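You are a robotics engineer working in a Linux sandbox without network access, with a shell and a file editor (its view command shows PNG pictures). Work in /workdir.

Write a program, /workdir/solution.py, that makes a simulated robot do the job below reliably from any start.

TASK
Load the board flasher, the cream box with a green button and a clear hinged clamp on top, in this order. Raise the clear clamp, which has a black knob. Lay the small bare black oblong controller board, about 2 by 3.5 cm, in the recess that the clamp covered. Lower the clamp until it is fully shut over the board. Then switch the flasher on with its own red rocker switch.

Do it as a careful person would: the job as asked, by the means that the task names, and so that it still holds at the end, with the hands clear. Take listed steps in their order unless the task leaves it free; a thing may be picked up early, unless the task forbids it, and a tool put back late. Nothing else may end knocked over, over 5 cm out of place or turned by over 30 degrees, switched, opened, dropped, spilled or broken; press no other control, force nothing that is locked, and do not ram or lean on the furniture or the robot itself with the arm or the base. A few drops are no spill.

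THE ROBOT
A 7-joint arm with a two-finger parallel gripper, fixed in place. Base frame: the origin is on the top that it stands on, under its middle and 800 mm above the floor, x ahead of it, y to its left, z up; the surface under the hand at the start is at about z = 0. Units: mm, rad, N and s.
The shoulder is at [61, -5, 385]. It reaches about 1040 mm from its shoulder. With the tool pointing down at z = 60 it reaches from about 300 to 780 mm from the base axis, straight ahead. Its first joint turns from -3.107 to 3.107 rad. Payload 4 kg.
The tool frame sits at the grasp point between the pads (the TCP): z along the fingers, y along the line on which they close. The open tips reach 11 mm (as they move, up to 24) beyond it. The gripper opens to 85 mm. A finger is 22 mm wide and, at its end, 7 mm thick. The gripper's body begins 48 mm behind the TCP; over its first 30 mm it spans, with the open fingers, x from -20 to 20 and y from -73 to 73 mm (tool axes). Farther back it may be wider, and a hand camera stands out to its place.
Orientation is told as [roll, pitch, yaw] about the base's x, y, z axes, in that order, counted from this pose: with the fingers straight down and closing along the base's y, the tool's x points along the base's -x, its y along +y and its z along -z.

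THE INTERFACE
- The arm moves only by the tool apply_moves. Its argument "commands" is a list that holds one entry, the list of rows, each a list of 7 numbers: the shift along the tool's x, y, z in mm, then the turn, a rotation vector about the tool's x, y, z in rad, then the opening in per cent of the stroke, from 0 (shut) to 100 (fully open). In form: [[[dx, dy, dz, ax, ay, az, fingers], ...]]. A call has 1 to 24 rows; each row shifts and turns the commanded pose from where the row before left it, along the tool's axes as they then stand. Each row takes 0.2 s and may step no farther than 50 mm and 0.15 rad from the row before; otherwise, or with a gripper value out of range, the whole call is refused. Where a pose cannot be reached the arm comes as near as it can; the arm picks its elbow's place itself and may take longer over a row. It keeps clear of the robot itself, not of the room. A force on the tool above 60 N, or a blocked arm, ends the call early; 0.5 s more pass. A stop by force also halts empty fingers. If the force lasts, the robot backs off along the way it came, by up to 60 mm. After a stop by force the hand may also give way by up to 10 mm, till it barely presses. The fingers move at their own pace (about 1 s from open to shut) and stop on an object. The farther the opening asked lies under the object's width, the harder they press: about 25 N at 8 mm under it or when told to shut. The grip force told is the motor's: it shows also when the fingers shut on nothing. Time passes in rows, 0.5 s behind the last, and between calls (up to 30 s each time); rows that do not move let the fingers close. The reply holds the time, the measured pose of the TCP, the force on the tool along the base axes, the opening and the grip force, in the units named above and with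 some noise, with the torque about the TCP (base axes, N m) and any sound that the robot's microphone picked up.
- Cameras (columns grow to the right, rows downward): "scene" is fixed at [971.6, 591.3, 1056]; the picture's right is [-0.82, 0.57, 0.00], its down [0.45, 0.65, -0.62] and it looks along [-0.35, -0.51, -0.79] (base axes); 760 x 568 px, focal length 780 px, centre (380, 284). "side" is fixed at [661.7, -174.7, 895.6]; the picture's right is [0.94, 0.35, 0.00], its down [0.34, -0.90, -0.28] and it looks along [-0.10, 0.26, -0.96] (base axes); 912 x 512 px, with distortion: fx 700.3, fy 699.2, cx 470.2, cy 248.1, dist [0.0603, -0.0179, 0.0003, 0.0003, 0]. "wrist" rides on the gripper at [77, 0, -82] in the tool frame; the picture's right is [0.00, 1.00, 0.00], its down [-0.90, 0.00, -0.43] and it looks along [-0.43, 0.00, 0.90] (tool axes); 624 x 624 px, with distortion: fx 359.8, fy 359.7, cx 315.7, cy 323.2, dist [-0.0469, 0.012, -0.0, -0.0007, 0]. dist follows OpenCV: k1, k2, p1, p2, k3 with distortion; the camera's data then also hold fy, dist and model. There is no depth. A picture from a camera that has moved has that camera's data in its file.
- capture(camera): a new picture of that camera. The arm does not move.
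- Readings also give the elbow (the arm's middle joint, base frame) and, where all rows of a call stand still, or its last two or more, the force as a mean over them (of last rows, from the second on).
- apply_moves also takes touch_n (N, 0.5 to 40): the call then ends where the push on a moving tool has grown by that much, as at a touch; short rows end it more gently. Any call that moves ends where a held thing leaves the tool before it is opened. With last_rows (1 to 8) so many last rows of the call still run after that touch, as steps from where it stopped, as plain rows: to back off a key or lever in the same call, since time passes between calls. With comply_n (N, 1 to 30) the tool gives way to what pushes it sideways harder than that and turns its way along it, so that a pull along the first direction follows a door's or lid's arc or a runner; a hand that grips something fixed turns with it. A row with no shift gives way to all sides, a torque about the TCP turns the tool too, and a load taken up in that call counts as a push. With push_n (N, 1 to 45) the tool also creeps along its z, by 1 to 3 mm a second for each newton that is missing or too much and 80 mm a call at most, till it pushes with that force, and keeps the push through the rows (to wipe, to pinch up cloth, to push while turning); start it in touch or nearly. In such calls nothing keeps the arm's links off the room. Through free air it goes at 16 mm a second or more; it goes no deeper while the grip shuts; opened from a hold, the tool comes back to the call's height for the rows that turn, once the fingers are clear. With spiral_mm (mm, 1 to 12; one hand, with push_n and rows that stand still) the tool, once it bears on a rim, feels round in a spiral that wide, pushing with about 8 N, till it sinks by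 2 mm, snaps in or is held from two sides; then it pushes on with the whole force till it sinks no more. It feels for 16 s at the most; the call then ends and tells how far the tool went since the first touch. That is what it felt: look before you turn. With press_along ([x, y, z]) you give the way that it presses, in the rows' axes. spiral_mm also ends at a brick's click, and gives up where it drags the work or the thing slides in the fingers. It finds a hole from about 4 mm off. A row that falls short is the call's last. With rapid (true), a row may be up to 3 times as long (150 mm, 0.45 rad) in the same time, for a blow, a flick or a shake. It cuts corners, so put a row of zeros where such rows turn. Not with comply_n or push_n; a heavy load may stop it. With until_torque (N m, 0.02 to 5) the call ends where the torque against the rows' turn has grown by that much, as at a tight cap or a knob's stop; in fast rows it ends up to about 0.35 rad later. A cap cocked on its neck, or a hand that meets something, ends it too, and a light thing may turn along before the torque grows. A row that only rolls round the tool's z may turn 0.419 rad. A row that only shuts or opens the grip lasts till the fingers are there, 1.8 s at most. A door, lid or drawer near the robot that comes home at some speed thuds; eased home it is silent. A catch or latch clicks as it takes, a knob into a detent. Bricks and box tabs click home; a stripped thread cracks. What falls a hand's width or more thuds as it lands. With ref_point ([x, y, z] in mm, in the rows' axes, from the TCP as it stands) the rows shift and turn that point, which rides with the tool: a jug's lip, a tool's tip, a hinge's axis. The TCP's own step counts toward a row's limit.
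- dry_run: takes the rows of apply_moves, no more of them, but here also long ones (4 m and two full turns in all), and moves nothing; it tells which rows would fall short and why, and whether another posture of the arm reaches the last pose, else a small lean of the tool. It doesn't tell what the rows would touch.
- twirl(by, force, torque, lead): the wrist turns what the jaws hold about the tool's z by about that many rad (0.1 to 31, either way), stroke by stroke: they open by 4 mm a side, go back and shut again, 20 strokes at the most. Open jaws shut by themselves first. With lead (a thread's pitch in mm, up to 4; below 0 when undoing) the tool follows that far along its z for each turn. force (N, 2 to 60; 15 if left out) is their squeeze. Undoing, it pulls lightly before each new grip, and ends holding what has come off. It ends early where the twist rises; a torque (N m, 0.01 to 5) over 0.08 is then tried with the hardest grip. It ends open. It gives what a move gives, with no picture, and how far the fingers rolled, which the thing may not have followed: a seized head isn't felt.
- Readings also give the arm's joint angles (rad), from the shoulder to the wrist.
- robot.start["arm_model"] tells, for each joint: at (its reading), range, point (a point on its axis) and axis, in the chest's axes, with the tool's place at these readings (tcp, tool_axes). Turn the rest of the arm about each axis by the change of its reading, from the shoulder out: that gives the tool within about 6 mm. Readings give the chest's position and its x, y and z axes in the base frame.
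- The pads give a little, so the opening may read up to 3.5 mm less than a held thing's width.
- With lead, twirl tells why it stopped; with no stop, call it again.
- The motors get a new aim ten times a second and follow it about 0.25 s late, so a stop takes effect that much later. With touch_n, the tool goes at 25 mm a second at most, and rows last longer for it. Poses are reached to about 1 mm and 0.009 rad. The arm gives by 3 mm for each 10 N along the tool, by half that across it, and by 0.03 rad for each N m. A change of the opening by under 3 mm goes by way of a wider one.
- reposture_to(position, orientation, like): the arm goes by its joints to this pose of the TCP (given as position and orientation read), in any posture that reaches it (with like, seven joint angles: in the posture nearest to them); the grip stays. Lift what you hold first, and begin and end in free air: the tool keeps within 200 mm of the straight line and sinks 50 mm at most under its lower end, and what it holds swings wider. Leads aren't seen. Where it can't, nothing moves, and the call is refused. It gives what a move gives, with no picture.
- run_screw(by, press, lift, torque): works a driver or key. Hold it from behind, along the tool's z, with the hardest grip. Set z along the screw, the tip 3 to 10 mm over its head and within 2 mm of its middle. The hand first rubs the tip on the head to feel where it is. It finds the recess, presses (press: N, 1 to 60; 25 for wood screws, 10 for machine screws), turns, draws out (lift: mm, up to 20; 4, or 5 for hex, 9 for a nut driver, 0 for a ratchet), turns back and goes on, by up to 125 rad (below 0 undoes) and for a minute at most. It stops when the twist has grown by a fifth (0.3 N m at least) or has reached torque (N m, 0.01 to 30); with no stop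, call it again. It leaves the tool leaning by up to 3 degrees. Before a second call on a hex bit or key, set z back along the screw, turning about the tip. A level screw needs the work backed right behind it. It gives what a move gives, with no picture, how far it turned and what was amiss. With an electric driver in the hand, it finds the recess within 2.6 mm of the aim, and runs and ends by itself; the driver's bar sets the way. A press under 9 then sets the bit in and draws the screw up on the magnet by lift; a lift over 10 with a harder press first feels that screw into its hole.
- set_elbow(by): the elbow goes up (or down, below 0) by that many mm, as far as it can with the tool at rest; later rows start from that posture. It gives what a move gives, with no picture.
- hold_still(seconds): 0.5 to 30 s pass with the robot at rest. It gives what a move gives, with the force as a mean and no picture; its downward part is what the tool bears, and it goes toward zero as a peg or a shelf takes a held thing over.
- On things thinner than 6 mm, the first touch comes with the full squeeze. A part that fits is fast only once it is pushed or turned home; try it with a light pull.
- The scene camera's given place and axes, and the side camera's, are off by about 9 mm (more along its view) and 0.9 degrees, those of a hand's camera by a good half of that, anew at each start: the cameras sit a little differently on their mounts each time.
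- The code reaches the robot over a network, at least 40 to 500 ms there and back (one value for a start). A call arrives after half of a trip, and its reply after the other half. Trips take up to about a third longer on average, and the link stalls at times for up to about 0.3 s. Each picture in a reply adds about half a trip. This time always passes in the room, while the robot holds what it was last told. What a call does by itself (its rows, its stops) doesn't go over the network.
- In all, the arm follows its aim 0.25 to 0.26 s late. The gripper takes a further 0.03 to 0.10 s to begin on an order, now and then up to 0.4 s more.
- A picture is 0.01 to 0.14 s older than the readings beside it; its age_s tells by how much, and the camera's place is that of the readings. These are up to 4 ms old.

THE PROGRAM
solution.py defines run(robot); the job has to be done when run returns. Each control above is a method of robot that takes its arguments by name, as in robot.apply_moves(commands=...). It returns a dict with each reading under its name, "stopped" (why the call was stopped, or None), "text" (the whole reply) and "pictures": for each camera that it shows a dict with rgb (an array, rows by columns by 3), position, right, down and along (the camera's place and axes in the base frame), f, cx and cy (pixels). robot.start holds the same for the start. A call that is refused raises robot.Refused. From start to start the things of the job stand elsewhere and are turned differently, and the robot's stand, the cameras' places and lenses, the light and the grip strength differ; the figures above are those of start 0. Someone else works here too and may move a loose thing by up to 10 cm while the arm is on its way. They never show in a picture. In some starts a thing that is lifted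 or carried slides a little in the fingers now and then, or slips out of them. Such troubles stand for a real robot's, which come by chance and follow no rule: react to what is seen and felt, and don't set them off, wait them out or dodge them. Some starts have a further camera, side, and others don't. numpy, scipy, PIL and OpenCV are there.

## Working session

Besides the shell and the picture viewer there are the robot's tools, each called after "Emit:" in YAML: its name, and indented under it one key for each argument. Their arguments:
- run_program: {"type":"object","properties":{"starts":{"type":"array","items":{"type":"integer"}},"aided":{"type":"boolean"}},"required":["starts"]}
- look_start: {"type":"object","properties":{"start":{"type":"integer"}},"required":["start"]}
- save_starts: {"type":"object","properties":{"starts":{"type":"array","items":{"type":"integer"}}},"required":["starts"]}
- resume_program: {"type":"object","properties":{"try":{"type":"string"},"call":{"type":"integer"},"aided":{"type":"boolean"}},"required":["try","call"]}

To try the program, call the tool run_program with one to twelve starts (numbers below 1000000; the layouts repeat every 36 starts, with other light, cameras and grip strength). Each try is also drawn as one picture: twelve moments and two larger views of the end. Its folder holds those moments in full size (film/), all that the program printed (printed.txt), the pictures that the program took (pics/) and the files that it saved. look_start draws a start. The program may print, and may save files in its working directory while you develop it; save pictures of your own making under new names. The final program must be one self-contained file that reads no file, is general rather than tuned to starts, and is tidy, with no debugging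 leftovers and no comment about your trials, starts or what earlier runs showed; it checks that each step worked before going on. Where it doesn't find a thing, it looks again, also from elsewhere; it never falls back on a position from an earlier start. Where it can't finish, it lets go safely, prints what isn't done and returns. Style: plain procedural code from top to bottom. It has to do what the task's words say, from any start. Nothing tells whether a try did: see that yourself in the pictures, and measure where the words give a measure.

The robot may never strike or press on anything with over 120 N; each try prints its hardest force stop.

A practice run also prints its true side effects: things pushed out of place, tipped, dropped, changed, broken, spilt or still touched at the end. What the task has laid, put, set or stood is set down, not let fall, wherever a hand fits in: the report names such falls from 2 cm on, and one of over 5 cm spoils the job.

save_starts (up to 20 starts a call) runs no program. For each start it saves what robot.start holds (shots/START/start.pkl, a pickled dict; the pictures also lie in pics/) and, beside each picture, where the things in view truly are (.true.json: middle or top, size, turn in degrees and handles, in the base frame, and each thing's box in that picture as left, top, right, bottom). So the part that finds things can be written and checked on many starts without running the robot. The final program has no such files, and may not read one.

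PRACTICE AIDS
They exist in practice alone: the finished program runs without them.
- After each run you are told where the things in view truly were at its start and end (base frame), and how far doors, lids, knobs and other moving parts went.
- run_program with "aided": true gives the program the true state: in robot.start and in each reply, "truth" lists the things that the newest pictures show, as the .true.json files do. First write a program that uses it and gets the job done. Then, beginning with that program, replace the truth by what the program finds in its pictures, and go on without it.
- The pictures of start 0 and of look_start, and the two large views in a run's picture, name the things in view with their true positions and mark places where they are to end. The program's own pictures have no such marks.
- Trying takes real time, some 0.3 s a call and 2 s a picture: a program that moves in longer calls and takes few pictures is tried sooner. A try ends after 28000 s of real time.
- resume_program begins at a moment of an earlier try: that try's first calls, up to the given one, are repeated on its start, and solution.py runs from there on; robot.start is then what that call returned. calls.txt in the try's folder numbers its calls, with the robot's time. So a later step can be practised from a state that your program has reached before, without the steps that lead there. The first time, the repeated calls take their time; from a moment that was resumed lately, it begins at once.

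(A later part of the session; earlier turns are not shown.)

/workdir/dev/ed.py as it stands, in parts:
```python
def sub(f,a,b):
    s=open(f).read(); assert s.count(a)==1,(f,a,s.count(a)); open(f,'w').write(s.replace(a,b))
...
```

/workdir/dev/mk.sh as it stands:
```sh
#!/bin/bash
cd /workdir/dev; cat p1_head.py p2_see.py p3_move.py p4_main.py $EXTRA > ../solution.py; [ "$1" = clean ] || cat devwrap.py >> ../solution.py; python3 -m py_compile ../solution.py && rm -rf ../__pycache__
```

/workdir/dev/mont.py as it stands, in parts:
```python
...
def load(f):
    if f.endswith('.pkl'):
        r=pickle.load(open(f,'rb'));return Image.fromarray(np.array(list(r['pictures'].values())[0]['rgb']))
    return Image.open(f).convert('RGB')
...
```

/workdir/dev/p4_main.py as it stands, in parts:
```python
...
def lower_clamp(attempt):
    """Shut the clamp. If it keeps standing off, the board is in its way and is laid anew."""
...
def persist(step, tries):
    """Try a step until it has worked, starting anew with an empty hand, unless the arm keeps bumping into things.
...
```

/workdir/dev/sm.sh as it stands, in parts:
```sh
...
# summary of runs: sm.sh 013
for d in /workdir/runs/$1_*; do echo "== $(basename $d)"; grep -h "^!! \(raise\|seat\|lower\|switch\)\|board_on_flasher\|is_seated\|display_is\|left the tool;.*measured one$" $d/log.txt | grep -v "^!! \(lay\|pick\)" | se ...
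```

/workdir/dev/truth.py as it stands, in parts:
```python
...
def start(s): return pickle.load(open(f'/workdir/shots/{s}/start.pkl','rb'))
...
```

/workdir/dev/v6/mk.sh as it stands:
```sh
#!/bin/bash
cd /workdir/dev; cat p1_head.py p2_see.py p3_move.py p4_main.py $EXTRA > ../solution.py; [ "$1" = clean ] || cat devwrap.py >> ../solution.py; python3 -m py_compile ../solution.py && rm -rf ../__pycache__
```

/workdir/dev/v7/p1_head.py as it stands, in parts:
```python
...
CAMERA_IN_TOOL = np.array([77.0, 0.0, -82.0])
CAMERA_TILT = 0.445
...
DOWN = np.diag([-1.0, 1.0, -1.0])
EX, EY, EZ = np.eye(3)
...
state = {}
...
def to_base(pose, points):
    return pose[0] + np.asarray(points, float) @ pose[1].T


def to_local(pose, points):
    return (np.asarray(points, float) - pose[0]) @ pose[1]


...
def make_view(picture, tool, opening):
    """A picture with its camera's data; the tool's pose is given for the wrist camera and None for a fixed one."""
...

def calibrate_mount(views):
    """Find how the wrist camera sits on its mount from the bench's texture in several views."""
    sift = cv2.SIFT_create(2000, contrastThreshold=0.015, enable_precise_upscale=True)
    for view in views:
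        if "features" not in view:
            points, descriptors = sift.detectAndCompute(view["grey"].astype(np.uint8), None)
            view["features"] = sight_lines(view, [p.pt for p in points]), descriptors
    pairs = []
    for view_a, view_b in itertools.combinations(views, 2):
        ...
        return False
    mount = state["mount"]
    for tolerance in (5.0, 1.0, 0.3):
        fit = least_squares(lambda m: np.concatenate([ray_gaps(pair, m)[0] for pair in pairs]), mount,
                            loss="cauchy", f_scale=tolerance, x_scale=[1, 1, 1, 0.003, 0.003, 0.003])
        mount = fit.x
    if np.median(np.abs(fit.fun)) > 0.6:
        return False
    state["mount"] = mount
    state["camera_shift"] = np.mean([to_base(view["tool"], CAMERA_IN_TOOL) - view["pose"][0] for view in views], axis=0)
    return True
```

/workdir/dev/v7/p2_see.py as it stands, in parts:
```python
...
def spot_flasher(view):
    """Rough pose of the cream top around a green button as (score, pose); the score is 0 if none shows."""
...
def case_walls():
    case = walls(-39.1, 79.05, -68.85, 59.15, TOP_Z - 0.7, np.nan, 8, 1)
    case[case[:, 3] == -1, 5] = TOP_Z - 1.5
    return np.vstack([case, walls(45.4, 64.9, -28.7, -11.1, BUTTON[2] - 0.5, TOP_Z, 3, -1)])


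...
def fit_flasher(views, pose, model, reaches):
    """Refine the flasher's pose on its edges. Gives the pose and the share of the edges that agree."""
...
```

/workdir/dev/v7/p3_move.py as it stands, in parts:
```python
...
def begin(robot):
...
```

Emit:
run_program:
  starts: [924,931]

```text
start 924: the program ran to its end; ended at 81 s after 33 calls; force stops 0; side effects: none; picture: runs/039_start924/film.png
truly, at the start (base frame, mm): flasher clamp middle [725.0, -41.0, 57.0], turned to -0.0 degrees (shut 0.0, open 105.0); controller board middle [502.0, -35.0, 7.0], turned -45.0 degrees; flasher nest top [725.0, -41.0, 45.0], turned 35.0 degrees; flasher switch middle [746.0, -116.0, 25.0], turned to -12.0 degrees (shut -12.0, open 12.0); sensor box lid middle [558.0, 165.0, 18.0], turned to 160.1 degrees (shut 0.0, open 182.0); round sensor board middle [524.0, 123.0, 11.0], turned -51.0 degrees; sensor chip middle [498.0, 140.0, 12.0], turned -50.0 degrees; sensor lens middle [514.0, 153.0, 12.0], turned -51.0 degrees; sensor box middle [516.0, 132.0, 9.0], turned -51.0 degrees; cable middle [560.0, 110.0, 5.0], turned to -0.0 degrees (shut -55.0, open 55.0); cable middle [538.0, 91.0, 5.0], turned to -0.0 degrees (shut -55.0, open 55.0); controller box lid middle [477.0, 100.0, 8.0], turned to 180.3 degrees (shut 0.0, open 182.0); cable middle [581.0, 130.0, 5.0], turned to -0.0 degrees (shut -55.0, open 55.0); rainbow ribbon cable middle [515.0, 72.0, 5.0], turned -45.0 degrees; cable middle [547.0, 70.0, 6.0], turned to -0.0 degrees (shut -55.0, open 55.0); cable middle [590.0, 111.0, 6.0], turned to -0.0 degrees (shut -55.0, open 55.0)
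truly, at the end (base frame, mm): flasher clamp middle [695.0, 2.0, 95.0], turned to 105.0 degrees (shut 0.0, open 105.0); controller board middle [502.0, -35.0, 7.0], turned -45.0 degrees; flasher nest top [725.0, -41.0, 45.0], turned 35.0 degrees; flasher switch middle [746.0, -116.0, 25.0], turned to -12.0 degrees (shut -12.0, open 12.0); flash button middle [782.0, -27.0, 47.0], slid to -0.0 (shut 0.0, open 3.0); board flasher middle [745.0, -34.0, 31.0], turned 35.0 degrees; keycap puller middle [686.0, -185.0, 8.0], turned -37.0 degrees; trackball middle [820.0, -198.0, 21.0], turned -45.0 degrees; cable middle [601.0, 18.0, 6.0], turned to 0.0 degrees (shut -55.0, open 55.0); block battery middle [662.0, -250.0, 31.0], turned -45.0 degrees; cable middle [641.0, 57.0, 6.0], turned to 0.0 degrees (shut -55.0, open 55.0); ball rest ring middle [820.0, -198.0, 4.0], turned -45.0 degrees; cable middle [556.0, -25.0, 6.0], turned to 0.0 degrees (shut -55.0, open 55.0); white ribbon cable middle [583.0, 36.0, 6.0], turned -45.0 degrees; white ribbon cable middle [624.0, 75.0, 6.0], turned -45.0 degrees; label printer switch middle [919.0, -173.0, 31.0], turned to -12.0 degrees (shut -12.0, open 12.0)
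truly, parts that move: flasher clamp turns from 0 (shut) to 105 (open) degrees: -0 at the start, -0 to 105 on the way, 105 at the end; flasher switch turns from -12 (shut) to 12 (open) degrees: -12 at the start, -12 to -12 on the way, -12 at the end; sensor box lid turns from 0 (shut) to 182 (open) degrees: 160.1 at the start, 160.1 to 160.1 on the way, 160.1 at the end; cable turns from -55 (shut) to 55 (open) degrees: -0 at the start, -0 to -0 on the way, -0 at the end; cable turns from -55 (shut) to 55 (open) degrees: -0 at the start, -0 to -0 on the way, -0 at the end; controller box lid turns from 0 (shut) to 182 (open) degrees: 180.3 at the start, 180.3 to 180.3 on the way, 180.3 at the end; cable turns from -55 (shut) to 55 (open) degrees: -0 at the start, -0 to -0 on the way, -0 at the end; cable turns from -55 (shut) to 55 (open) degrees: -0 at the start, -0 to -0 on the way, -0 at the end

start 931: the program ran to its end; ended at 118 s after 53 calls; force stops 0; side effects: none; picture: runs/039_start931/film.png
truly, at the start (base frame, mm): flasher clamp middle [837.0, -71.0, 57.0], turned to -0.0 degrees (shut 0.0, open 105.0); controller board middle [531.0, -63.0, 7.0], turned -123.0 degrees; flasher nest top [838.0, -72.0, 45.0], turned 44.0 degrees; flasher switch middle [871.0, -142.0, 25.0], turned to -12.0 degrees (shut -12.0, open 12.0); cable middle [448.0, 17.0, 5.0], turned to 0.0 degrees (shut -55.0, open 55.0); cable middle [470.0, 36.0, 5.0], turned to 0.0 degrees (shut -55.0, open 55.0); cable middle [503.0, 28.0, 6.0], turned to -0.0 degrees (shut -55.0, open 55.0); controller box middle [434.0, 65.0, 10.0], turned -51.0 degrees; cable middle [521.0, 10.0, 6.0], turned to -0.0 degrees (shut -55.0, open 55.0); cable middle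 [493.0, 54.0, 5.0], turned to 0.0 degrees (shut -55.0, open 55.0); wrapped base plate middle [416.0, -76.0, 9.0], turned -45.0 degrees; white ribbon cable middle [538.0, -7.0, 6.0], turned -45.0 degrees; rainbow ribbon cable middle [515.0, 72.0, 5.0], turned -45.0 degrees; controller box lid middle [477.0, 100.0, 8.0], turned to 180.3 degrees (shut 0.0, open 182.0); cable middle [556.0, -25.0, 6.0], turned to 0.0 degrees (shut -55.0, open 55.0); wrapped right keyboard case middle [307.0, 30.0, 28.0], turned -45.0 degrees
truly, at the end (base frame, mm): flasher clamp middle [801.0, -34.0, 95.0], turned to 105.0 degrees (shut 0.0, open 105.0); controller board middle [531.0, -63.0, 7.0], turned -123.0 degrees; flasher nest top [838.0, -72.0, 45.0], turned 44.0 degrees; flasher switch middle [870.0, -142.0, 25.0], turned to -12.0 degrees (shut -12.0, open 12.0); flash button middle [891.0, -48.0, 47.0], slid to -0.0 (shut 0.0, open 3.0); board flasher middle [856.0, -62.0, 31.0], turned 44.0 degrees; trackball middle [820.0, -198.0, 21.0], turned -45.0 degrees; label printer switch middle [919.0, -173.0, 31.0], turned to -12.0 degrees (shut -12.0, open 12.0); ball rest ring middle [820.0, -198.0, 4.0], turned -45.0 degrees; print button middle [984.0, -203.0, 80.0], slid to -0.0 (shut 0.0, open 3.0); label printer lid middle [1018.0, -127.0, 82.0], turned to -0.0 degrees (shut 0.0, open 105.0); label printer middle [988.0, -157.0, 39.0], turned -45.0 degrees; case screw middle [796.0, -266.0, 7.0], turned 25.0 degrees; keycap puller middle [686.0, -185.0, 8.0], turned -37.0 degrees; number keycap middle [900.0, -277.0, 22.0], turned -45.0 degrees; case screw middle [802.0, -282.0, 7.0], turned 101.0 degrees
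truly, parts that move: flasher clamp turns from 0 (shut) to 105 (open) degrees: -0 at the start, -0 to 105 on the way, 105 at the end; flasher switch turns from -12 (shut) to 12 (open) degrees: -12 at the start, -12 to -12 on the way, -12 at the end; cable turns from -55 (shut) to 55 (open) degrees: 0 at the start, 0 to 0 on the way, 0 at the end; cable turns from -55 (shut) to 55 (open) degrees: 0 at the start, 0 to 0 on the way, 0 at the end; cable turns from -55 (shut) to 55 (open) degrees: -0 at the start, -0 to -0 on the way, -0 at the end; cable turns from -55 (shut) to 55 (open) degrees: -0 at the start, -0 to -0 on the way, -0 at the end; cable turns from -55 (shut) to 55 (open) degrees: 0 at the start, 0 to 0 on the way, 0 at the end; controller box lid turns from 0 (shut) to 182 (open) degrees: 180.3 at the start, 180.3 to 180.3 on the way, 180.3 at the end
Setback: the clamp is not up
```

View /workdir/dev/m0.png

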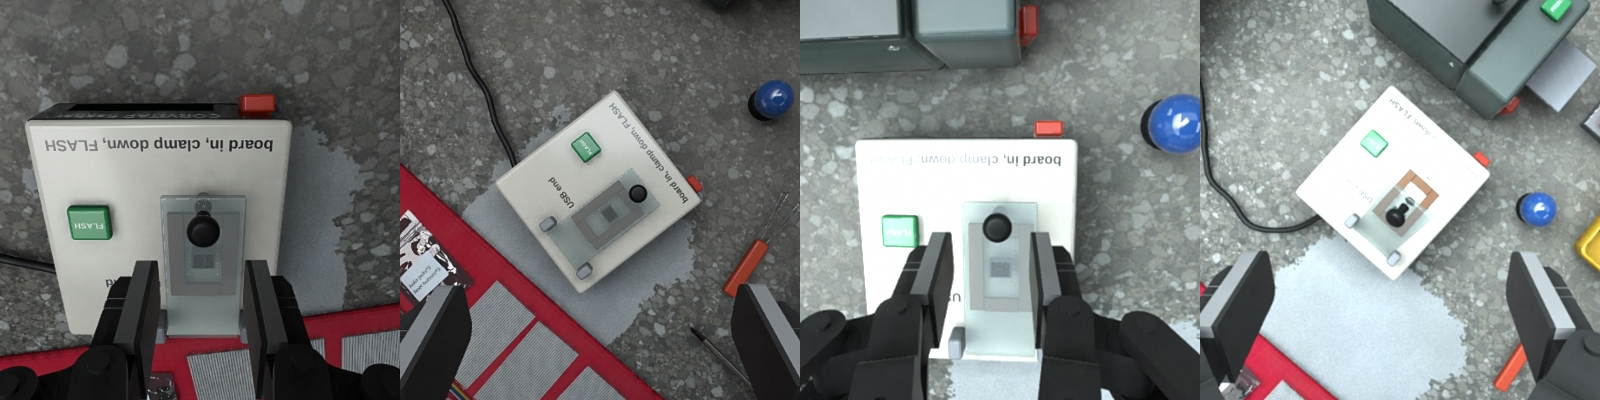

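```bash
cd /workdir/runs; for d in 039_start924 039_start931; do echo $d; grep -A9 ">> swing_clamp" $d/log.txt | sed 's/ q\[[^]]*\]//; s/; the commanded.*//' | cut -c1-200; grep clamp_angle $d/log.txt; done; echo; python3 - <<'E'
import glob,re
for f in sorted(glob.glob('/workdir/runs/0[23]*/log.txt')):
    L=open(f).read().split('\n')
    out=[]
    for i,l in enumerate(L):
        if l.startswith('>> swing_clamp'):
            j=i+1;ws=[]
            while j<len(L) and not L[j].startswith(('>>','!!')):
                m=re.search(r' w([\d.]+) ',L[j])
                if m and float(m.group(1))<20: ws.append(m.group(1)+('L' if 'left the tool' in L[j] else ''))
                j+=1
            out.append('/'.join(ws))
    if out and f.split('/')[3][:3]>='025': print(f.split('/')[3],' | '.join(out))
E
```

```text
039_start924
>> swing_clamp
   #21 t51.0 [739.9, -62.7, 119.7] [-0.002, 0.004, 2.175] F[-0.4, -0.11, -0.25] w29.7 
   #22 capture taken
 = fit_flasher ([725.69 -41.54  -0.1 ] rpy [ 0.   0.  34.7] 0.821)
   #23 t54.2 [740.7, -63.0, 90.0] [-0.002, 0.004, 2.175] F[-0.08, 0.11, 0.11] w29.7 
   #24 t56.1 [740.5, -63.3, 90.1] [-0.002, 0.004, 2.175] F[-0.4, -0.39, 0.49] w14.1 
   #25 t61.6 [682.0, 21.1, 140.1] [0.002, 0.005, 2.173] F[-0.8, -3.4, 4.1] w14.1 
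   #26 t64.3 [682.2, 20.9, 140.1] [0.0, 0.003, 2.173] F[0.17, -0.36, -0.04] w27.6 
   #27 t65.8 [681.3, 25.2, 172.6] [0.0, -0.002, 2.173] F[0.4, -0.2, 1.0] w27.6 
>> find_flasher
 = clamp_angle (-0.009 1.180)
 = clamp_angle (1.824 0.698)
039_start931
>> swing_clamp
   #18 t44.5 [852.1, -87.6, 121.9] [-0.065, 0.272, 2.328] F[-0.21, 0.05, -0.18] w30.1 
   #19 capture taken
 = fit_flasher ([837.79 -73.03   2.38] rpy [ 0.   0.  44.9] 0.951)
   #20 t47.5 [851.8, -87.4, 91.8] [-0.065, 0.272, 2.328] F[-0.08, 0.03, -0.15] w30.1 
   #21 t49.2 [851.2, -88.0, 92.2] [-0.063, 0.272, 2.326] F[-1.62, -0.83, 0.05] w12.7 
   #22 t52.5 [822.0, -54.2, 142.7] [-0.061, 0.138, 2.342] F[0.5, 0.0, -0.2] w0.0 stopped in row 14: the held thing left the tool
   #23 t54.2 [822.9, -54.6, 144.6] [-0.063, 0.139, 2.333] F[0.09, -0.02, 0.03] w28.1 
   #24 t55.6 [822.9, -54.2, 179.3] [-0.063, 0.139, 2.333] F[0.3, 1.5, 0.9] w28.1 
>> find_flasher
--
>> swing_clamp
   #41 t91.5 [830.7, -66.0, 167.2] [-0.063, 0.183, 2.342] F[-0.08, -0.34, -0.25] w30.1 
   #42 capture taken
 = fit_flasher ([838.06 -73.08   3.  ] rpy [ 0.   0.  44.8] 0.989)
   #43 t94.4 [830.7, -65.8, 137.2] [-0.065, 0.183, 2.342] F[0.21, 0.11, -0.05] w30.1 
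   #44 t96.2 [830.5, -66.8, 137.0] [-0.061, 0.185, 2.34] F[-0.65, -1.17, 0.06] w13.5 
   #45 t99.7 [782.2, -17.0, 145.0] [-0.065, 0.002, 2.351] F[-3.1, -2.1, 4.7] w13.3 
   #46 t102.0 [782.2, -16.9, 145.0] [-0.063, 0.002, 2.349] F[-0.01, -0.24, -0.1] w27.5 
   #47 t103.4 [781.4, -17.5, 177.2] [-0.063, 0.002, 2.349] F[-0.4, 0.4, -0.7] w27.5 
>> find_flasher
 = clamp_angle (-0.009 1.026)
 = clamp_angle (0.785 1.027)
 = clamp_angle (0.785 1.025)
 = clamp_angle (1.824 0.920)

025_start103 13.6/13.6 | 13.8/13.8/13.8
025_start107 13.8/13.6
025_start72 14.1/13.6 | 13.7/13.7/13.7
025_start74 13.8/13.8 | 13.9/13.9/13.9
025_start76 13.9/13.9 | 14.0/14.0/14.0
025_start78 14.0/14.0 | 13.3/13.3/13.3
025_start81 14.0/14.0 | 13.8/13.8/13.8
025_start82 13.8/13.8 | 13.6/13.6/13.6
025_start87 14.0/14.0 | 13.4/13.4/13.4
025_start88 14.0/14.0 | 13.5/13.5/13.5
025_start92 13.9/13.6 | 13.5/13.5/13.5
028_start101 14.0/13.7 | 13.3/13.3/13.3
028_start107 13.6/14.0 | 13.8/13.8/13.8
028_start284 14.0/14.0 | 13.6/13.6/13.6
028_start82 13.9/13.8 | 13.6/13.6/13.6
028_start92 13.7/13.7 | 13.9/13.9/13.9
029_start104 14.3/14.3 | 13.4/13.4/13.4
029_start284 13.8/13.8 | 13.6/13.6/13.6
029_start320 13.9/13.9 | 13.4/13.4/13.4
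029_start536 14.2/14.2 | 13.9/13.9/13.9
030_start613 13.5/13.5 | 13.7/13.7/13.7
030_start624 14.1/14.1 |  | 14.1/14.1/14.1
030_start625 13.9/13.9 | 14.0/14.0/14.0
030_start630 13.8/13.8 | 13.8/13.8/13.8
030_start633 14.2/14.2 | 14.2/14.2/14.2
030_start634 13.9/13.9 | 14.0/14.0/14.0
030_start635 14.1/14.1 | 14.1/14.1/14.1
030_start636 14.2/14.2 | 14.0/14.0/14.0
030_start639 14.1/14.1 | 13.5/13.5/13.5
030_start645 14.1/14.1 | 13.9/13.9/13.9
030_start646 14.1/14.1 | 13.9/13.9/13.9
037_start648 14.1/14.1 | 13.4/13.4/13.4
037_start651 14.1/14.1 | 13.7/13.7/13.7
037_start661 14.0/14.0 | 14.0/14.0/14.0
037_start673 13.6/13.6 | 13.7/13.7/13.7
039_start924 14.1/14.1
039_start931 12.7/0.0L | 13.5/13.3
```

```bash
cd /workdir/dev; python3 - <<'E'
import glob,re
zs=[]
for f in sorted(glob.glob('/workdir/runs/0[23]*/log.txt')):
    if f.split('/')[3][:3]<'022': continue
    L=open(f).read().split('\n'); z=[]
    for i,l in enumerate(L):
        if l.startswith(' = clamp_angle') and 'fit_flasher' in L[i-1]:
            z.append(float(re.search(r'\[\s*\S+\s+\S+\s+(\S+?)\s*\]',L[i-1]).group(1)))
    if z: zs.append((z[0],f.split('/')[3][4:].replace('start',''),z[1:3]))
print(' '.join(f'{n}:{z:.1f}' for z,n,_ in sorted(zs)))
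E
cat > t43.py <<'E'
import glob,json,sys
exec(open('p1_head.py').read()+open('p2_see.py').read())
for d in sys.argv[1:]:
    state.update(mount=np.zeros(6),camera_shift=np.zeros(3))
    views=[]
    for f in sorted(glob.glob(d+'/pics/*_wrist.png'))[1:6]:
        p=json.load(open(f[:-3]+'json')); p['rgb']=cv2.imread(f)[...,::-1]
        C=np.array([p['right'],p['down'],p['along']]).T
        Ct=np.array([[0,1,0],[-np.cos(CAMERA_TILT),0,-np.sin(CAMERA_TILT)],[-np.sin(CAMERA_TILT),0,np.cos(CAMERA_TILT)]]).T
        R=C@Ct.T
        views.append(make_view(p,(np.array(p['position'])-R@CAMERA_IN_TOOL,R),85))
    calibrate_mount(views)
    g=spot_flasher(views[1])[1]
    for k in range(1):
        fl=fit_flasher(views,g,case_walls(),(6,3,1.5))
        print(d[-3:],np.round(state['mount'][:3],1),np.round(fl[0][0],1),round(fl[1],2))
E
python3 t43.py ../runs/038_start* ../runs/039_start*
```

```text
103:-0.8 634:-0.8 3:-0.6 646:-0.6 8:-0.5 81:-0.4 74:-0.4 8:-0.4 648:-0.4 72:-0.4 636:-0.3 613:-0.3 92:-0.3 645:-0.3 639:-0.2 87:-0.2 92:-0.2 651:-0.2 3:-0.1 107:-0.1 924:-0.1 20:-0.1 82:-0.1 633:-0.1 107:-0.0 635:-0.0 673:0.0 625:0.0 82:0.2 76:0.2 630:0.2 78:0.3 5:0.3 661:0.3 320:0.4 21:0.4 284:0.4 101:0.4 21:0.7 536:0.7 21:0.7 104:0.8 88:0.9 284:0.9 624:1.6 931:2.4
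900 [ 1.9  1.  -1.8] [8.218e+02 3.920e+01 3.000e-01] 0.97
903 [-1.7 -0.2 -4.8] [ 7.941e+02 -5.000e+00  2.000e-01] 0.98
906 [ 1.7  4.7 -0.9] [ 8.442e+02 -4.530e+01 -7.000e-01] 1.0
909 [-0.3 -0.2 -4. ] [ 7.996e+02  2.470e+01 -6.000e-01] 0.97
912 [-2.4 -1.2 -0.9] [7.465e+02 3.000e+00 4.000e-01] 0.95
915 [ 1.8  0.5 -4.5] [814.7 -40.5  -0. ] 0.99
918 [ 0.4  1.9 -2.9] [ 7.72e+02  1.02e+02 -1.00e-01] 0.99
921 [-3.5  2.2 -6.4] [ 7.185e+02  6.400e+00 -5.000e-01] 0.99
924 [ 0.7 -5.7  1.9] [ 7.245e+02 -4.160e+01  2.000e-01] 0.99
928 [0.7 4.6 2.7] [ 7.731e+02 -7.390e+01  1.000e-01] 0.99
931 [  5.8   1.6 -14.9] [838.8 -72.5  -0. ] 1.0
932 [-2.   3.8  6. ] [ 634. -279.   -0.] 0.99
924 [ 0.9 -6.5  1.7] [ 7.249e+02 -4.160e+01 -2.000e-01] 0.96
931 [  5.8   1.2 -14.9] [ 8.389e+02 -7.260e+01 -5.000e-01] 0.99
```

```bash
cd /workdir/dev; cat > t44.py <<'E'
import glob,json,sys,pickle
exec(open('p1_head.py').read())
np.set_printoptions(precision=1,suppress=True,linewidth=150)
for d in sys.argv[1:]:
    log,mount=pickle.load(open(d+'/log.pkl','rb'))
    poses=[];last=None
    for n,k,a,r in log:
        if 'position' in r: last=(np.array(r['position'],float),Rotation.from_euler('xyz',r['orientation']).as_matrix()@DOWN)
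        if k=='capture' and a['camera']=='wrist': poses.append(last)
    fs=sorted(glob.glob(d+'/pics/*_wrist.json'),key=lambda f:int(f.split('/')[-1].split('_')[0]))[1:]
    B=[];T=[]
    for f,t in zip(fs,poses):
        p=json.load(open(f)); e=to_base(t,CAMERA_IN_TOOL)-p['position']; B.append(e); T.append(e@t[1])
    B=np.array(B);T=np.array(T)
    print(d[-12:],'base',B[:5].mean(0),B.std(0),'tool',T.mean(0),T.std(0),'mount',mount[:3])
E
python3 t44.py ../runs/039_* ../runs/030_start6[23]* ../runs/037*
```

```text
039_start924 base [0.9 0.2 0.1] [0.2 0.2 0.2] tool [ 0.5 -0.3  0.1] [0.3 0.7 0.2] mount [ 0.9 -6.5  1.7]
039_start931 base [-1.  -0.1  2.9] [0.3 0.9 0.2] tool [ 0.8  0.2 -2.9] [0.2 0.5 0.2] mount [  5.8   1.2 -14.9]
030_start624 base [-0.7  0.2  0.3] [0.2 0.2 0.2] tool [-0.3  0.1 -0.4] [0.4 0.4 0.2] mount [2.9 1.8 6.5]
030_start625 base [-0.6 -0.8 -0. ] [0.2 0.2 0.2] tool [ 0.2  0.6 -0.3] [0.8 0.5 0.3] mount [-1.  -0.2  7.3]
030_start630 base [ 0.6 -0.7 -0.1] [0.2 0.2 0.2] tool [ 0.6  0.4 -0. ] [0.6 0.4 0.2] mount [ 2.4 -9.2 12.1]
030_start633 base [-0.8 -0.1  0.2] [0.2 0.2 0.1] tool [-0.   0.2 -0.4] [0.4 0.6 0.2] mount [-3.8  0.8  3.9]
030_start634 base [0.2 0.5 0.3] [0.2 0.2 0.3] tool [-0.2 -0.1 -0.2] [0.5 0.4 0.2] mount [ 3.8 -3.9  2.3]
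030_start635 base [-1.1 -0.2  0.1] [0.2 0.2 0.2] tool [-0.5  0.5 -0.4] [0.4 0.6 0.3] mount [ 3.1 -2.2  1.3]
030_start636 base [-0.6 -0.4  0.2] [0.1 0.2 0.2] tool [ 0.   0.4 -0.4] [0.5 0.4 0.2] mount [-1.   2.2  5. ]
030_start639 base [0.7 0.2 0.3] [0.2 0.2 0.2] tool [ 0.1 -0.2 -0.1] [0.5 0.4 0.2] mount [-3.3 -4.6 -8.9]
037_start648 base [-0.1  0.8  0.1] [0.2 0.2 0.2] tool [ 0.  -0.5 -0.1] [0.5 0.5 0.2] mount [-0.8 -1.5 -4.5]
037_start651 base [0.4 0.4 0.2] [0.2 0.3 0.2] tool [ 0.5 -0.3 -0.1] [0.3 0.4 0.2] mount [ 2.8  2.2 -1.6]
037_start661 base [0.4 0.5 0.3] [0.2 0.2 0.2] tool [ 0.3 -0.3 -0.1] [0.4 0.4 0.2] mount [-2.6  1.8 -1.1]
037_start673 base [0.1 0.9 0.1] [0.2 0.2 0.2] tool [-0.1 -0.6 -0.2] [0.5 0.3 0.2] mount [-1.   2.4  3.2]
```

```bash
cd /workdir/dev; python3 - <<'E'
import pickle,glob
exec(open('p1_head.py').read())
np.set_printoptions(precision=2,suppress=True,linewidth=150)
R=[]
for d in glob.glob('/workdir/shots/*'):
    s=pickle.load(open(d+'/start.pkl','rb'))
    t=(np.array(s['position'],float),Rotation.from_euler('xyz',s['orientation']).as_matrix()@DOWN)
    p=s['pictures']['wrist']
    R.append((int(d.split('/')[-1]),*to_local(t,p['position']),*(np.array(p['along'])@t[1])))
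R=np.array(R); print(len(R),R[:,1:].mean(0),R[:,1:].std(0))
dev=np.abs(R[:,1:4]-np.median(R[:,1:4],0))
print(R[(dev[:,2]>0.7)|(dev[:,0]>2)|(dev[:,1]>2)])
E
```

```text
176 [ 77.01  -0.01 -81.78  -0.43   0.     0.9 ] [0.6  0.62 0.31 0.   0.   0.  ]
[[5081.     76.5    -0.4   -78.8    -0.43    0.      0.9 ]
 [5034.     79.1    -0.6   -80.1    -0.43    0.      0.9 ]]
```

```bash
cd /workdir/dev; python3 - <<'E'
s=open('t44.py').read()
s=s.replace("    print(d[-12:]","""    P=poses[:len(B)]
    def f(n): return np.linalg.lstsq(np.vstack([np.c_[np.eye(3)[:,:2],t[1]] for t in P[:n]]),B[:n].ravel(),rcond=None)[0]
    print(d[-8:],'mean',B[:5].mean(0),'ls5',f(5),'all',f(99))
    if 0: print(d[-12:]""")
open('t45.py','w').write(s)
E
python3 t45.py ../runs/039_* ../runs/030_start6[23]* ../runs/037*
```

```text
start924 mean [0.9 0.2 0.1] ls5 [ 1.1  0.1 -0.2 -0.  -0.2] all [ 1.   0.1 -0.  -0.2 -0.1]
start931 mean [-1.  -0.1  2.9] ls5 [-0.6  0.   1.2  0.2 -2.7] all [-0.7  0.   1.2  0.1 -2.7]
start624 mean [-0.7  0.2  0.3] ls5 [-0.7  0.2  0.1  0.1 -0.3] all [-0.6  0.2  0.1  0.1 -0.3]
start625 mean [-0.6 -0.8 -0. ] ls5 [-0.7 -0.8  0.1 -0.   0.1] all [-0.6 -0.9  0.1 -0.1 -0.2]
start630 mean [ 0.6 -0.7 -0.1] ls5 [ 0.6 -0.8 -0.  -0.2  0. ] all [ 0.6 -0.8  0.  -0.1 -0.1]
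start633 mean [-0.8 -0.1  0.2] ls5 [-0.7  0.1  0.   0.2 -0.3] all [-0.7 -0.2  0.1 -0.  -0.3]
start634 mean [0.2 0.5 0.3] ls5 [ 0.2  0.6  0.1  0.1 -0.3] all [ 0.2  0.6  0.1 -0.  -0.3]
start635 mean [-1.1 -0.2  0.1] ls5 [-1.1 -0.2  0.1  0.  -0.1] all [-1.  -0.3  0.  -0.  -0.2]
start636 mean [-0.6 -0.4  0.2] ls5 [-0.5 -0.5 -0.  -0.1 -0.2] all [-0.6 -0.4  0.1 -0.1 -0.3]
start639 mean [0.7 0.2 0.3] ls5 [ 0.7  0.2  0.  -0.  -0.3] all [ 0.6  0.1  0.1 -0.  -0.2]
start648 mean [-0.1  0.8  0.1] ls5 [-0.2  0.8  0.2  0.  -0. ] all [ 0.1  0.8  0.1 -0.  -0.2]
start651 mean [0.4 0.4 0.2] ls5 [ 0.4  0.4  0.1  0.  -0.2] all [ 0.5  0.4  0.1  0.  -0.2]
start661 mean [0.4 0.5 0.3] ls5 [ 0.6  0.5 -0.1  0.1 -0.4] all [ 0.4  0.5  0.1  0.  -0.2]
start673 mean [0.1 0.9 0.1] ls5 [ 0.1  0.9 -0.   0.1 -0.1] all [ 0.   0.8  0.   0.  -0.2]
```

```bash
cd /workdir/dev; python3 - <<'E'
exec(open('ed.py').read())
sub('p1_head.py','''    state["mount"] = mount
    state["camera_shift"] = np.mean([to_base(view["tool"], CAMERA_IN_TOOL) - view["pose"][0] for view in views], axis=0)
    return True
''','''    state.update(mount=mount, camera_shift=reading_shift(views))
    return True
''')
sub('p1_head.py','''def calibrate_mount(views):''','''def reading_shift(views):
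    """The level shift between the tool's readings and the wrist camera's, told apart from the camera's place."""
    terms = np.vstack([np.c_[EX, EY, view["tool"][1]] for view in views])
    gaps = np.concatenate([view["tool"][0] - view["pose"][0] for view in views])
    return np.r_[np.linalg.lstsq(terms, gaps, rcond=None)[0][:2], 0]


def calibrate_mount(views):''')
E
cat > x9.py <<'E'


def run(robot):
    begin(robot)
    for k in range(8):
        persist(raise_clamp, 3)
        persist(lambda a: lower_clamp(0), 3)
E
EXTRA=x9.py ./mk.sh
```

```text
(no output)
```

Emit:
run_program:
  starts: [924,931,624]

```text
start 924: the program ran to its end; ended at 720 s after 304 calls; force stops 0; side effects: none; picture: runs/040_start924/film.png
truly, at the start (base frame, mm): flasher clamp middle [725.0, -41.0, 57.0], turned to -0.0 degrees (shut 0.0, open 105.0); controller board middle [502.0, -35.0, 7.0], turned -45.0 degrees; flasher nest top [725.0, -41.0, 45.0], turned 35.0 degrees; flasher switch middle [746.0, -116.0, 25.0], turned to -12.0 degrees (shut -12.0, open 12.0); sensor box lid middle [558.0, 165.0, 18.0], turned to 160.1 degrees (shut 0.0, open 182.0); round sensor board middle [524.0, 123.0, 11.0], turned -51.0 degrees; sensor chip middle [498.0, 140.0, 12.0], turned -50.0 degrees; sensor lens middle [514.0, 153.0, 12.0], turned -51.0 degrees; sensor box middle [516.0, 132.0, 9.0], turned -51.0 degrees; cable middle [560.0, 110.0, 5.0], turned to -0.0 degrees (shut -55.0, open 55.0); cable middle [538.0, 91.0, 5.0], turned to -0.0 degrees (shut -55.0, open 55.0); controller box lid middle [477.0, 100.0, 8.0], turned to 180.3 degrees (shut 0.0, open 182.0); cable middle [581.0, 130.0, 5.0], turned to -0.0 degrees (shut -55.0, open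 55.0); rainbow ribbon cable middle [515.0, 72.0, 5.0], turned -45.0 degrees; cable middle [547.0, 70.0, 6.0], turned to -0.0 degrees (shut -55.0, open 55.0); cable middle [590.0, 111.0, 6.0], turned to -0.0 degrees (shut -55.0, open 55.0)
truly, at the end (base frame, mm): flasher clamp middle [727.0, -39.0, 57.0], turned to -0.0 degrees (shut 0.0, open 105.0); controller board middle [502.0, -35.0, 7.0], turned -45.0 degrees; flasher nest top [728.0, -39.0, 45.0], turned 35.0 degrees; flasher switch middle [750.0, -114.0, 25.0], turned to -12.0 degrees (shut -12.0, open 12.0); flash button middle [784.0, -24.0, 48.0], slid to -0.0 (shut 0.0, open 3.0); board flasher middle [747.0, -32.0, 31.0], turned 35.0 degrees; keycap puller middle [686.0, -185.0, 8.0], turned -37.0 degrees; trackball middle [820.0, -198.0, 21.0], turned -45.0 degrees; cable middle [601.0, 18.0, 6.0], turned to 0.0 degrees (shut -55.0, open 55.0); cable middle [641.0, 57.0, 6.0], turned to 0.0 degrees (shut -55.0, open 55.0); ball rest ring middle [820.0, -198.0, 4.0], turned -45.0 degrees; block battery middle [662.0, -250.0, 31.0], turned -45.0 degrees; cable middle [556.0, -25.0, 6.0], turned to 0.0 degrees (shut -55.0, open 55.0); white ribbon cable middle [624.0, 75.0, 6.0], turned -45.0 degrees; white ribbon cable middle [583.0, 36.0, 6.0], turned -45.0 degrees; label printer switch middle [919.0, -173.0, 31.0], turned to -12.0 degrees (shut -12.0, open 12.0)
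truly, parts that move: flasher clamp turns from 0 (shut) to 105 (open) degrees: -0 at the start, -0 to 105 on the way, -0 at the end; flasher switch turns from -12 (shut) to 12 (open) degrees: -12 at the start, -12 to -12 on the way, -12 at the end; sensor box lid turns from 0 (shut) to 182 (open) degrees: 160.1 at the start, 160.1 to 160.1 on the way, 160.1 at the end; cable turns from -55 (shut) to 55 (open) degrees: -0 at the start, -0 to -0 on the way, -0 at the end; cable turns from -55 (shut) to 55 (open) degrees: -0 at the start, -0 to -0 on the way, -0 at the end; controller box lid turns from 0 (shut) to 182 (open) degrees: 180.3 at the start, 180.3 to 180.3 on the way, 180.3 at the end; cable turns from -55 (shut) to 55 (open) degrees: -0 at the start, -0 to -0 on the way, -0 at the end; cable turns from -55 (shut) to 55 (open) degrees: -0 at the start, -0 to -0 on the way, -0 at the end

start 931: the program ran to its end; ended at 660 s after 290 calls; force stops 0; side effects: none; picture: runs/040_start931/film.png
truly, at the start (base frame, mm): flasher clamp middle [837.0, -71.0, 57.0], turned to -0.0 degrees (shut 0.0, open 105.0); controller board middle [531.0, -63.0, 7.0], turned -123.0 degrees; flasher nest top [838.0, -72.0, 45.0], turned 44.0 degrees; flasher switch middle [871.0, -142.0, 25.0], turned to -12.0 degrees (shut -12.0, open 12.0); cable middle [448.0, 17.0, 5.0], turned to 0.0 degrees (shut -55.0, open 55.0); cable middle [470.0, 36.0, 5.0], turned to 0.0 degrees (shut -55.0, open 55.0); cable middle [503.0, 28.0, 6.0], turned to -0.0 degrees (shut -55.0, open 55.0); controller box middle [434.0, 65.0, 10.0], turned -51.0 degrees; cable middle [521.0, 10.0, 6.0], turned to -0.0 degrees (shut -55.0, open 55.0); cable middle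 [493.0, 54.0, 5.0], turned to 0.0 degrees (shut -55.0, open 55.0); wrapped base plate middle [416.0, -76.0, 9.0], turned -45.0 degrees; white ribbon cable middle [538.0, -7.0, 6.0], turned -45.0 degrees; rainbow ribbon cable middle [515.0, 72.0, 5.0], turned -45.0 degrees; controller box lid middle [477.0, 100.0, 8.0], turned to 180.3 degrees (shut 0.0, open 182.0); cable middle [556.0, -25.0, 6.0], turned to 0.0 degrees (shut -55.0, open 55.0); wrapped right keyboard case middle [307.0, 30.0, 28.0], turned -45.0 degrees
truly, at the end (base frame, mm): flasher clamp middle [836.0, -79.0, 57.0], turned to -0.0 degrees (shut 0.0, open 105.0); controller board middle [531.0, -63.0, 7.0], turned -123.0 degrees; flasher nest top [837.0, -80.0, 45.0], turned 47.0 degrees; flasher switch middle [873.0, -148.0, 25.0], turned to -12.0 degrees (shut -12.0, open 12.0); flash button middle [889.0, -54.0, 47.0], slid to -0.0 (shut 0.0, open 3.0); board flasher middle [854.0, -69.0, 31.0], turned 47.0 degrees; trackball middle [820.0, -198.0, 21.0], turned -45.0 degrees; label printer switch middle [919.0, -173.0, 31.0], turned to -12.0 degrees (shut -12.0, open 12.0); ball rest ring middle [820.0, -198.0, 4.0], turned -45.0 degrees; print button middle [984.0, -203.0, 80.0], slid to -0.0 (shut 0.0, open 3.0); label printer lid middle [1018.0, -127.0, 82.0], turned to -0.0 degrees (shut 0.0, open 105.0); label printer middle [988.0, -157.0, 39.0], turned -45.0 degrees; case screw middle [796.0, -266.0, 7.0], turned 25.0 degrees; keycap puller middle [686.0, -185.0, 8.0], turned -37.0 degrees; number keycap middle [900.0, -277.0, 22.0], turned -45.0 degrees; case screw middle [802.0, -282.0, 7.0], turned 101.0 degrees
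truly, parts that move: flasher clamp turns from 0 (shut) to 105 (open) degrees: -0 at the start, -0 to 105 on the way, -0 at the end; flasher switch turns from -12 (shut) to 12 (open) degrees: -12 at the start, -12 to -12 on the way, -12 at the end; cable turns from -55 (shut) to 55 (open) degrees: 0 at the start, 0 to 0 on the way, 0 at the end; cable turns from -55 (shut) to 55 (open) degrees: 0 at the start, 0 to 0 on the way, 0 at the end; cable turns from -55 (shut) to 55 (open) degrees: -0 at the start, -0 to -0 on the way, -0 at the end; cable turns from -55 (shut) to 55 (open) degrees: -0 at the start, -0 to -0 on the way, -0 at the end; cable turns from -55 (shut) to 55 (open) degrees: 0 at the start, 0 to 0 on the way, 0 at the end; controller box lid turns from 0 (shut) to 182 (open) degrees: 180.3 at the start, 180.3 to 180.3 on the way, 180.3 at the end

start 624: the program ran to its end; ended at 615 s after 293 calls; force stops 0; side effects: none; picture: runs/040_start624/film.png
truly, at the start (base frame, mm): flasher clamp middle [744.0, 4.0, 57.0], turned to -0.0 degrees (shut 0.0, open 105.0); controller board middle [502.0, -35.0, 7.0], turned -45.0 degrees; flasher nest top [745.0, 3.0, 46.0], turned 48.0 degrees; flasher switch middle [783.0, -64.0, 25.0], turned to -12.0 degrees (shut -12.0, open 12.0); bag of rubber pads middle [426.0, 164.0, 7.0], turned -45.0 degrees; trackball cup middle [374.0, 112.0, 16.0], turned -45.0 degrees; bag with audio cable middle [359.0, 257.0, 11.0], turned -45.0 degrees; wrapped holder board middle [487.0, 211.0, 7.0], turned -45.0 degrees; flattened mat sleeve middle [413.0, 154.0, 0.0], turned -45.0 degrees; desk mat middle [477.0, 195.0, 3.0], turned -45.0 degrees; sensor chip middle [498.0,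 140.0, 12.0], turned -50.0 degrees; sensor lens middle [514.0, 153.0, 12.0], turned -51.0 degrees; controller box lid middle [477.0, 100.0, 8.0], turned to 180.3 degrees (shut 0.0, open 182.0); sensor box middle [516.0, 132.0, 9.0], turned -51.0 degrees; round sensor board middle [524.0, 123.0, 11.0], turned -51.0 degrees; sensor box lid middle [558.0, 165.0, 18.0], turned to 160.1 degrees (shut 0.0, open 182.0)
truly, at the end (base frame, mm): flasher clamp middle [754.0, 18.0, 61.0], turned to -0.0 degrees (shut 0.0, open 105.0); controller board middle [502.0, -35.0, 7.0], turned -45.0 degrees; flasher nest top [754.0, 18.0, 49.0], turned 29.0 degrees; flasher switch middle [766.0, -57.0, 24.0], turned to -12.0 degrees (shut -12.0, open 12.0); flash button middle [812.0, 27.0, 50.0], slid to -0.0 (shut 0.0, open 3.0); board flasher middle [773.0, 24.0, 34.0], turned 29.0 degrees; cable middle [641.0, 57.0, 6.0], turned to 0.0 degrees (shut -55.0, open 55.0); cable middle [601.0, 18.0, 6.0], turned to 0.0 degrees (shut -55.0, open 55.0); white ribbon cable middle [624.0, 75.0, 6.0], turned -45.0 degrees; bag of audio jacks middle [682.0, 139.0, 8.0], turned -45.0 degrees; trackball middle [820.0, -198.0, 21.0], turned -45.0 degrees; keycap puller middle [686.0, -185.0, 8.0], turned -37.0 degrees; white ribbon cable middle [583.0, 36.0, 6.0], turned -45.0 degrees; cable middle [607.0, 93.0, 6.0], turned to -0.0 degrees (shut -55.0, open 55.0); board flasher cord middle [902.0, 114.0, 11.0]; ball rest ring middle [820.0, -198.0, 4.0], turned -45.0 degrees
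truly, parts that move: flasher clamp turns from 0 (shut) to 105 (open) degrees: -0 at the start, -0 to 105 on the way, -0 at the end; flasher switch turns from -12 (shut) to 12 (open) degrees: -12 at the start, -12 to -12 on the way, -12 at the end; controller box lid turns from 0 (shut) to 182 (open) degrees: 180.3 at the start, 180.3 to 180.3 on the way, 180.3 at the end; sensor box lid turns from 0 (shut) to 182 (open) degrees: 160.1 at the start, 160.1 to 160.1 on the way, 160.1 at the end; cable turns from -55 (shut) to 55 (open) degrees: 0 at the start, 0 to 0 on the way, 0 at the end; cable turns from -55 (shut) to 55 (open) degrees: 0 at the start, 0 to 0 on the way, 0 at the end; cable turns from -55 (shut) to 55 (open) degrees: 0 at the start, 0 to 0 on the way, 0 at the end; cable turns from -55 (shut) to 55 (open) degrees: -0 at the start, -0 to -0 on the way, -0 at the end
```

```bash
cd /workdir/dev; ./mk.sh clean; mkdir -p v8; cp p?_*.py v8/; cp ../solution.py v8/solution_clean.py; awk 'length>120' ../solution.py; grep -c "_Spy\|pickle" ../solution.py; md5sum ../solution.py
```

```text
0
cc392083b6a5d332d69a5654c6621069  ../solution.py
```

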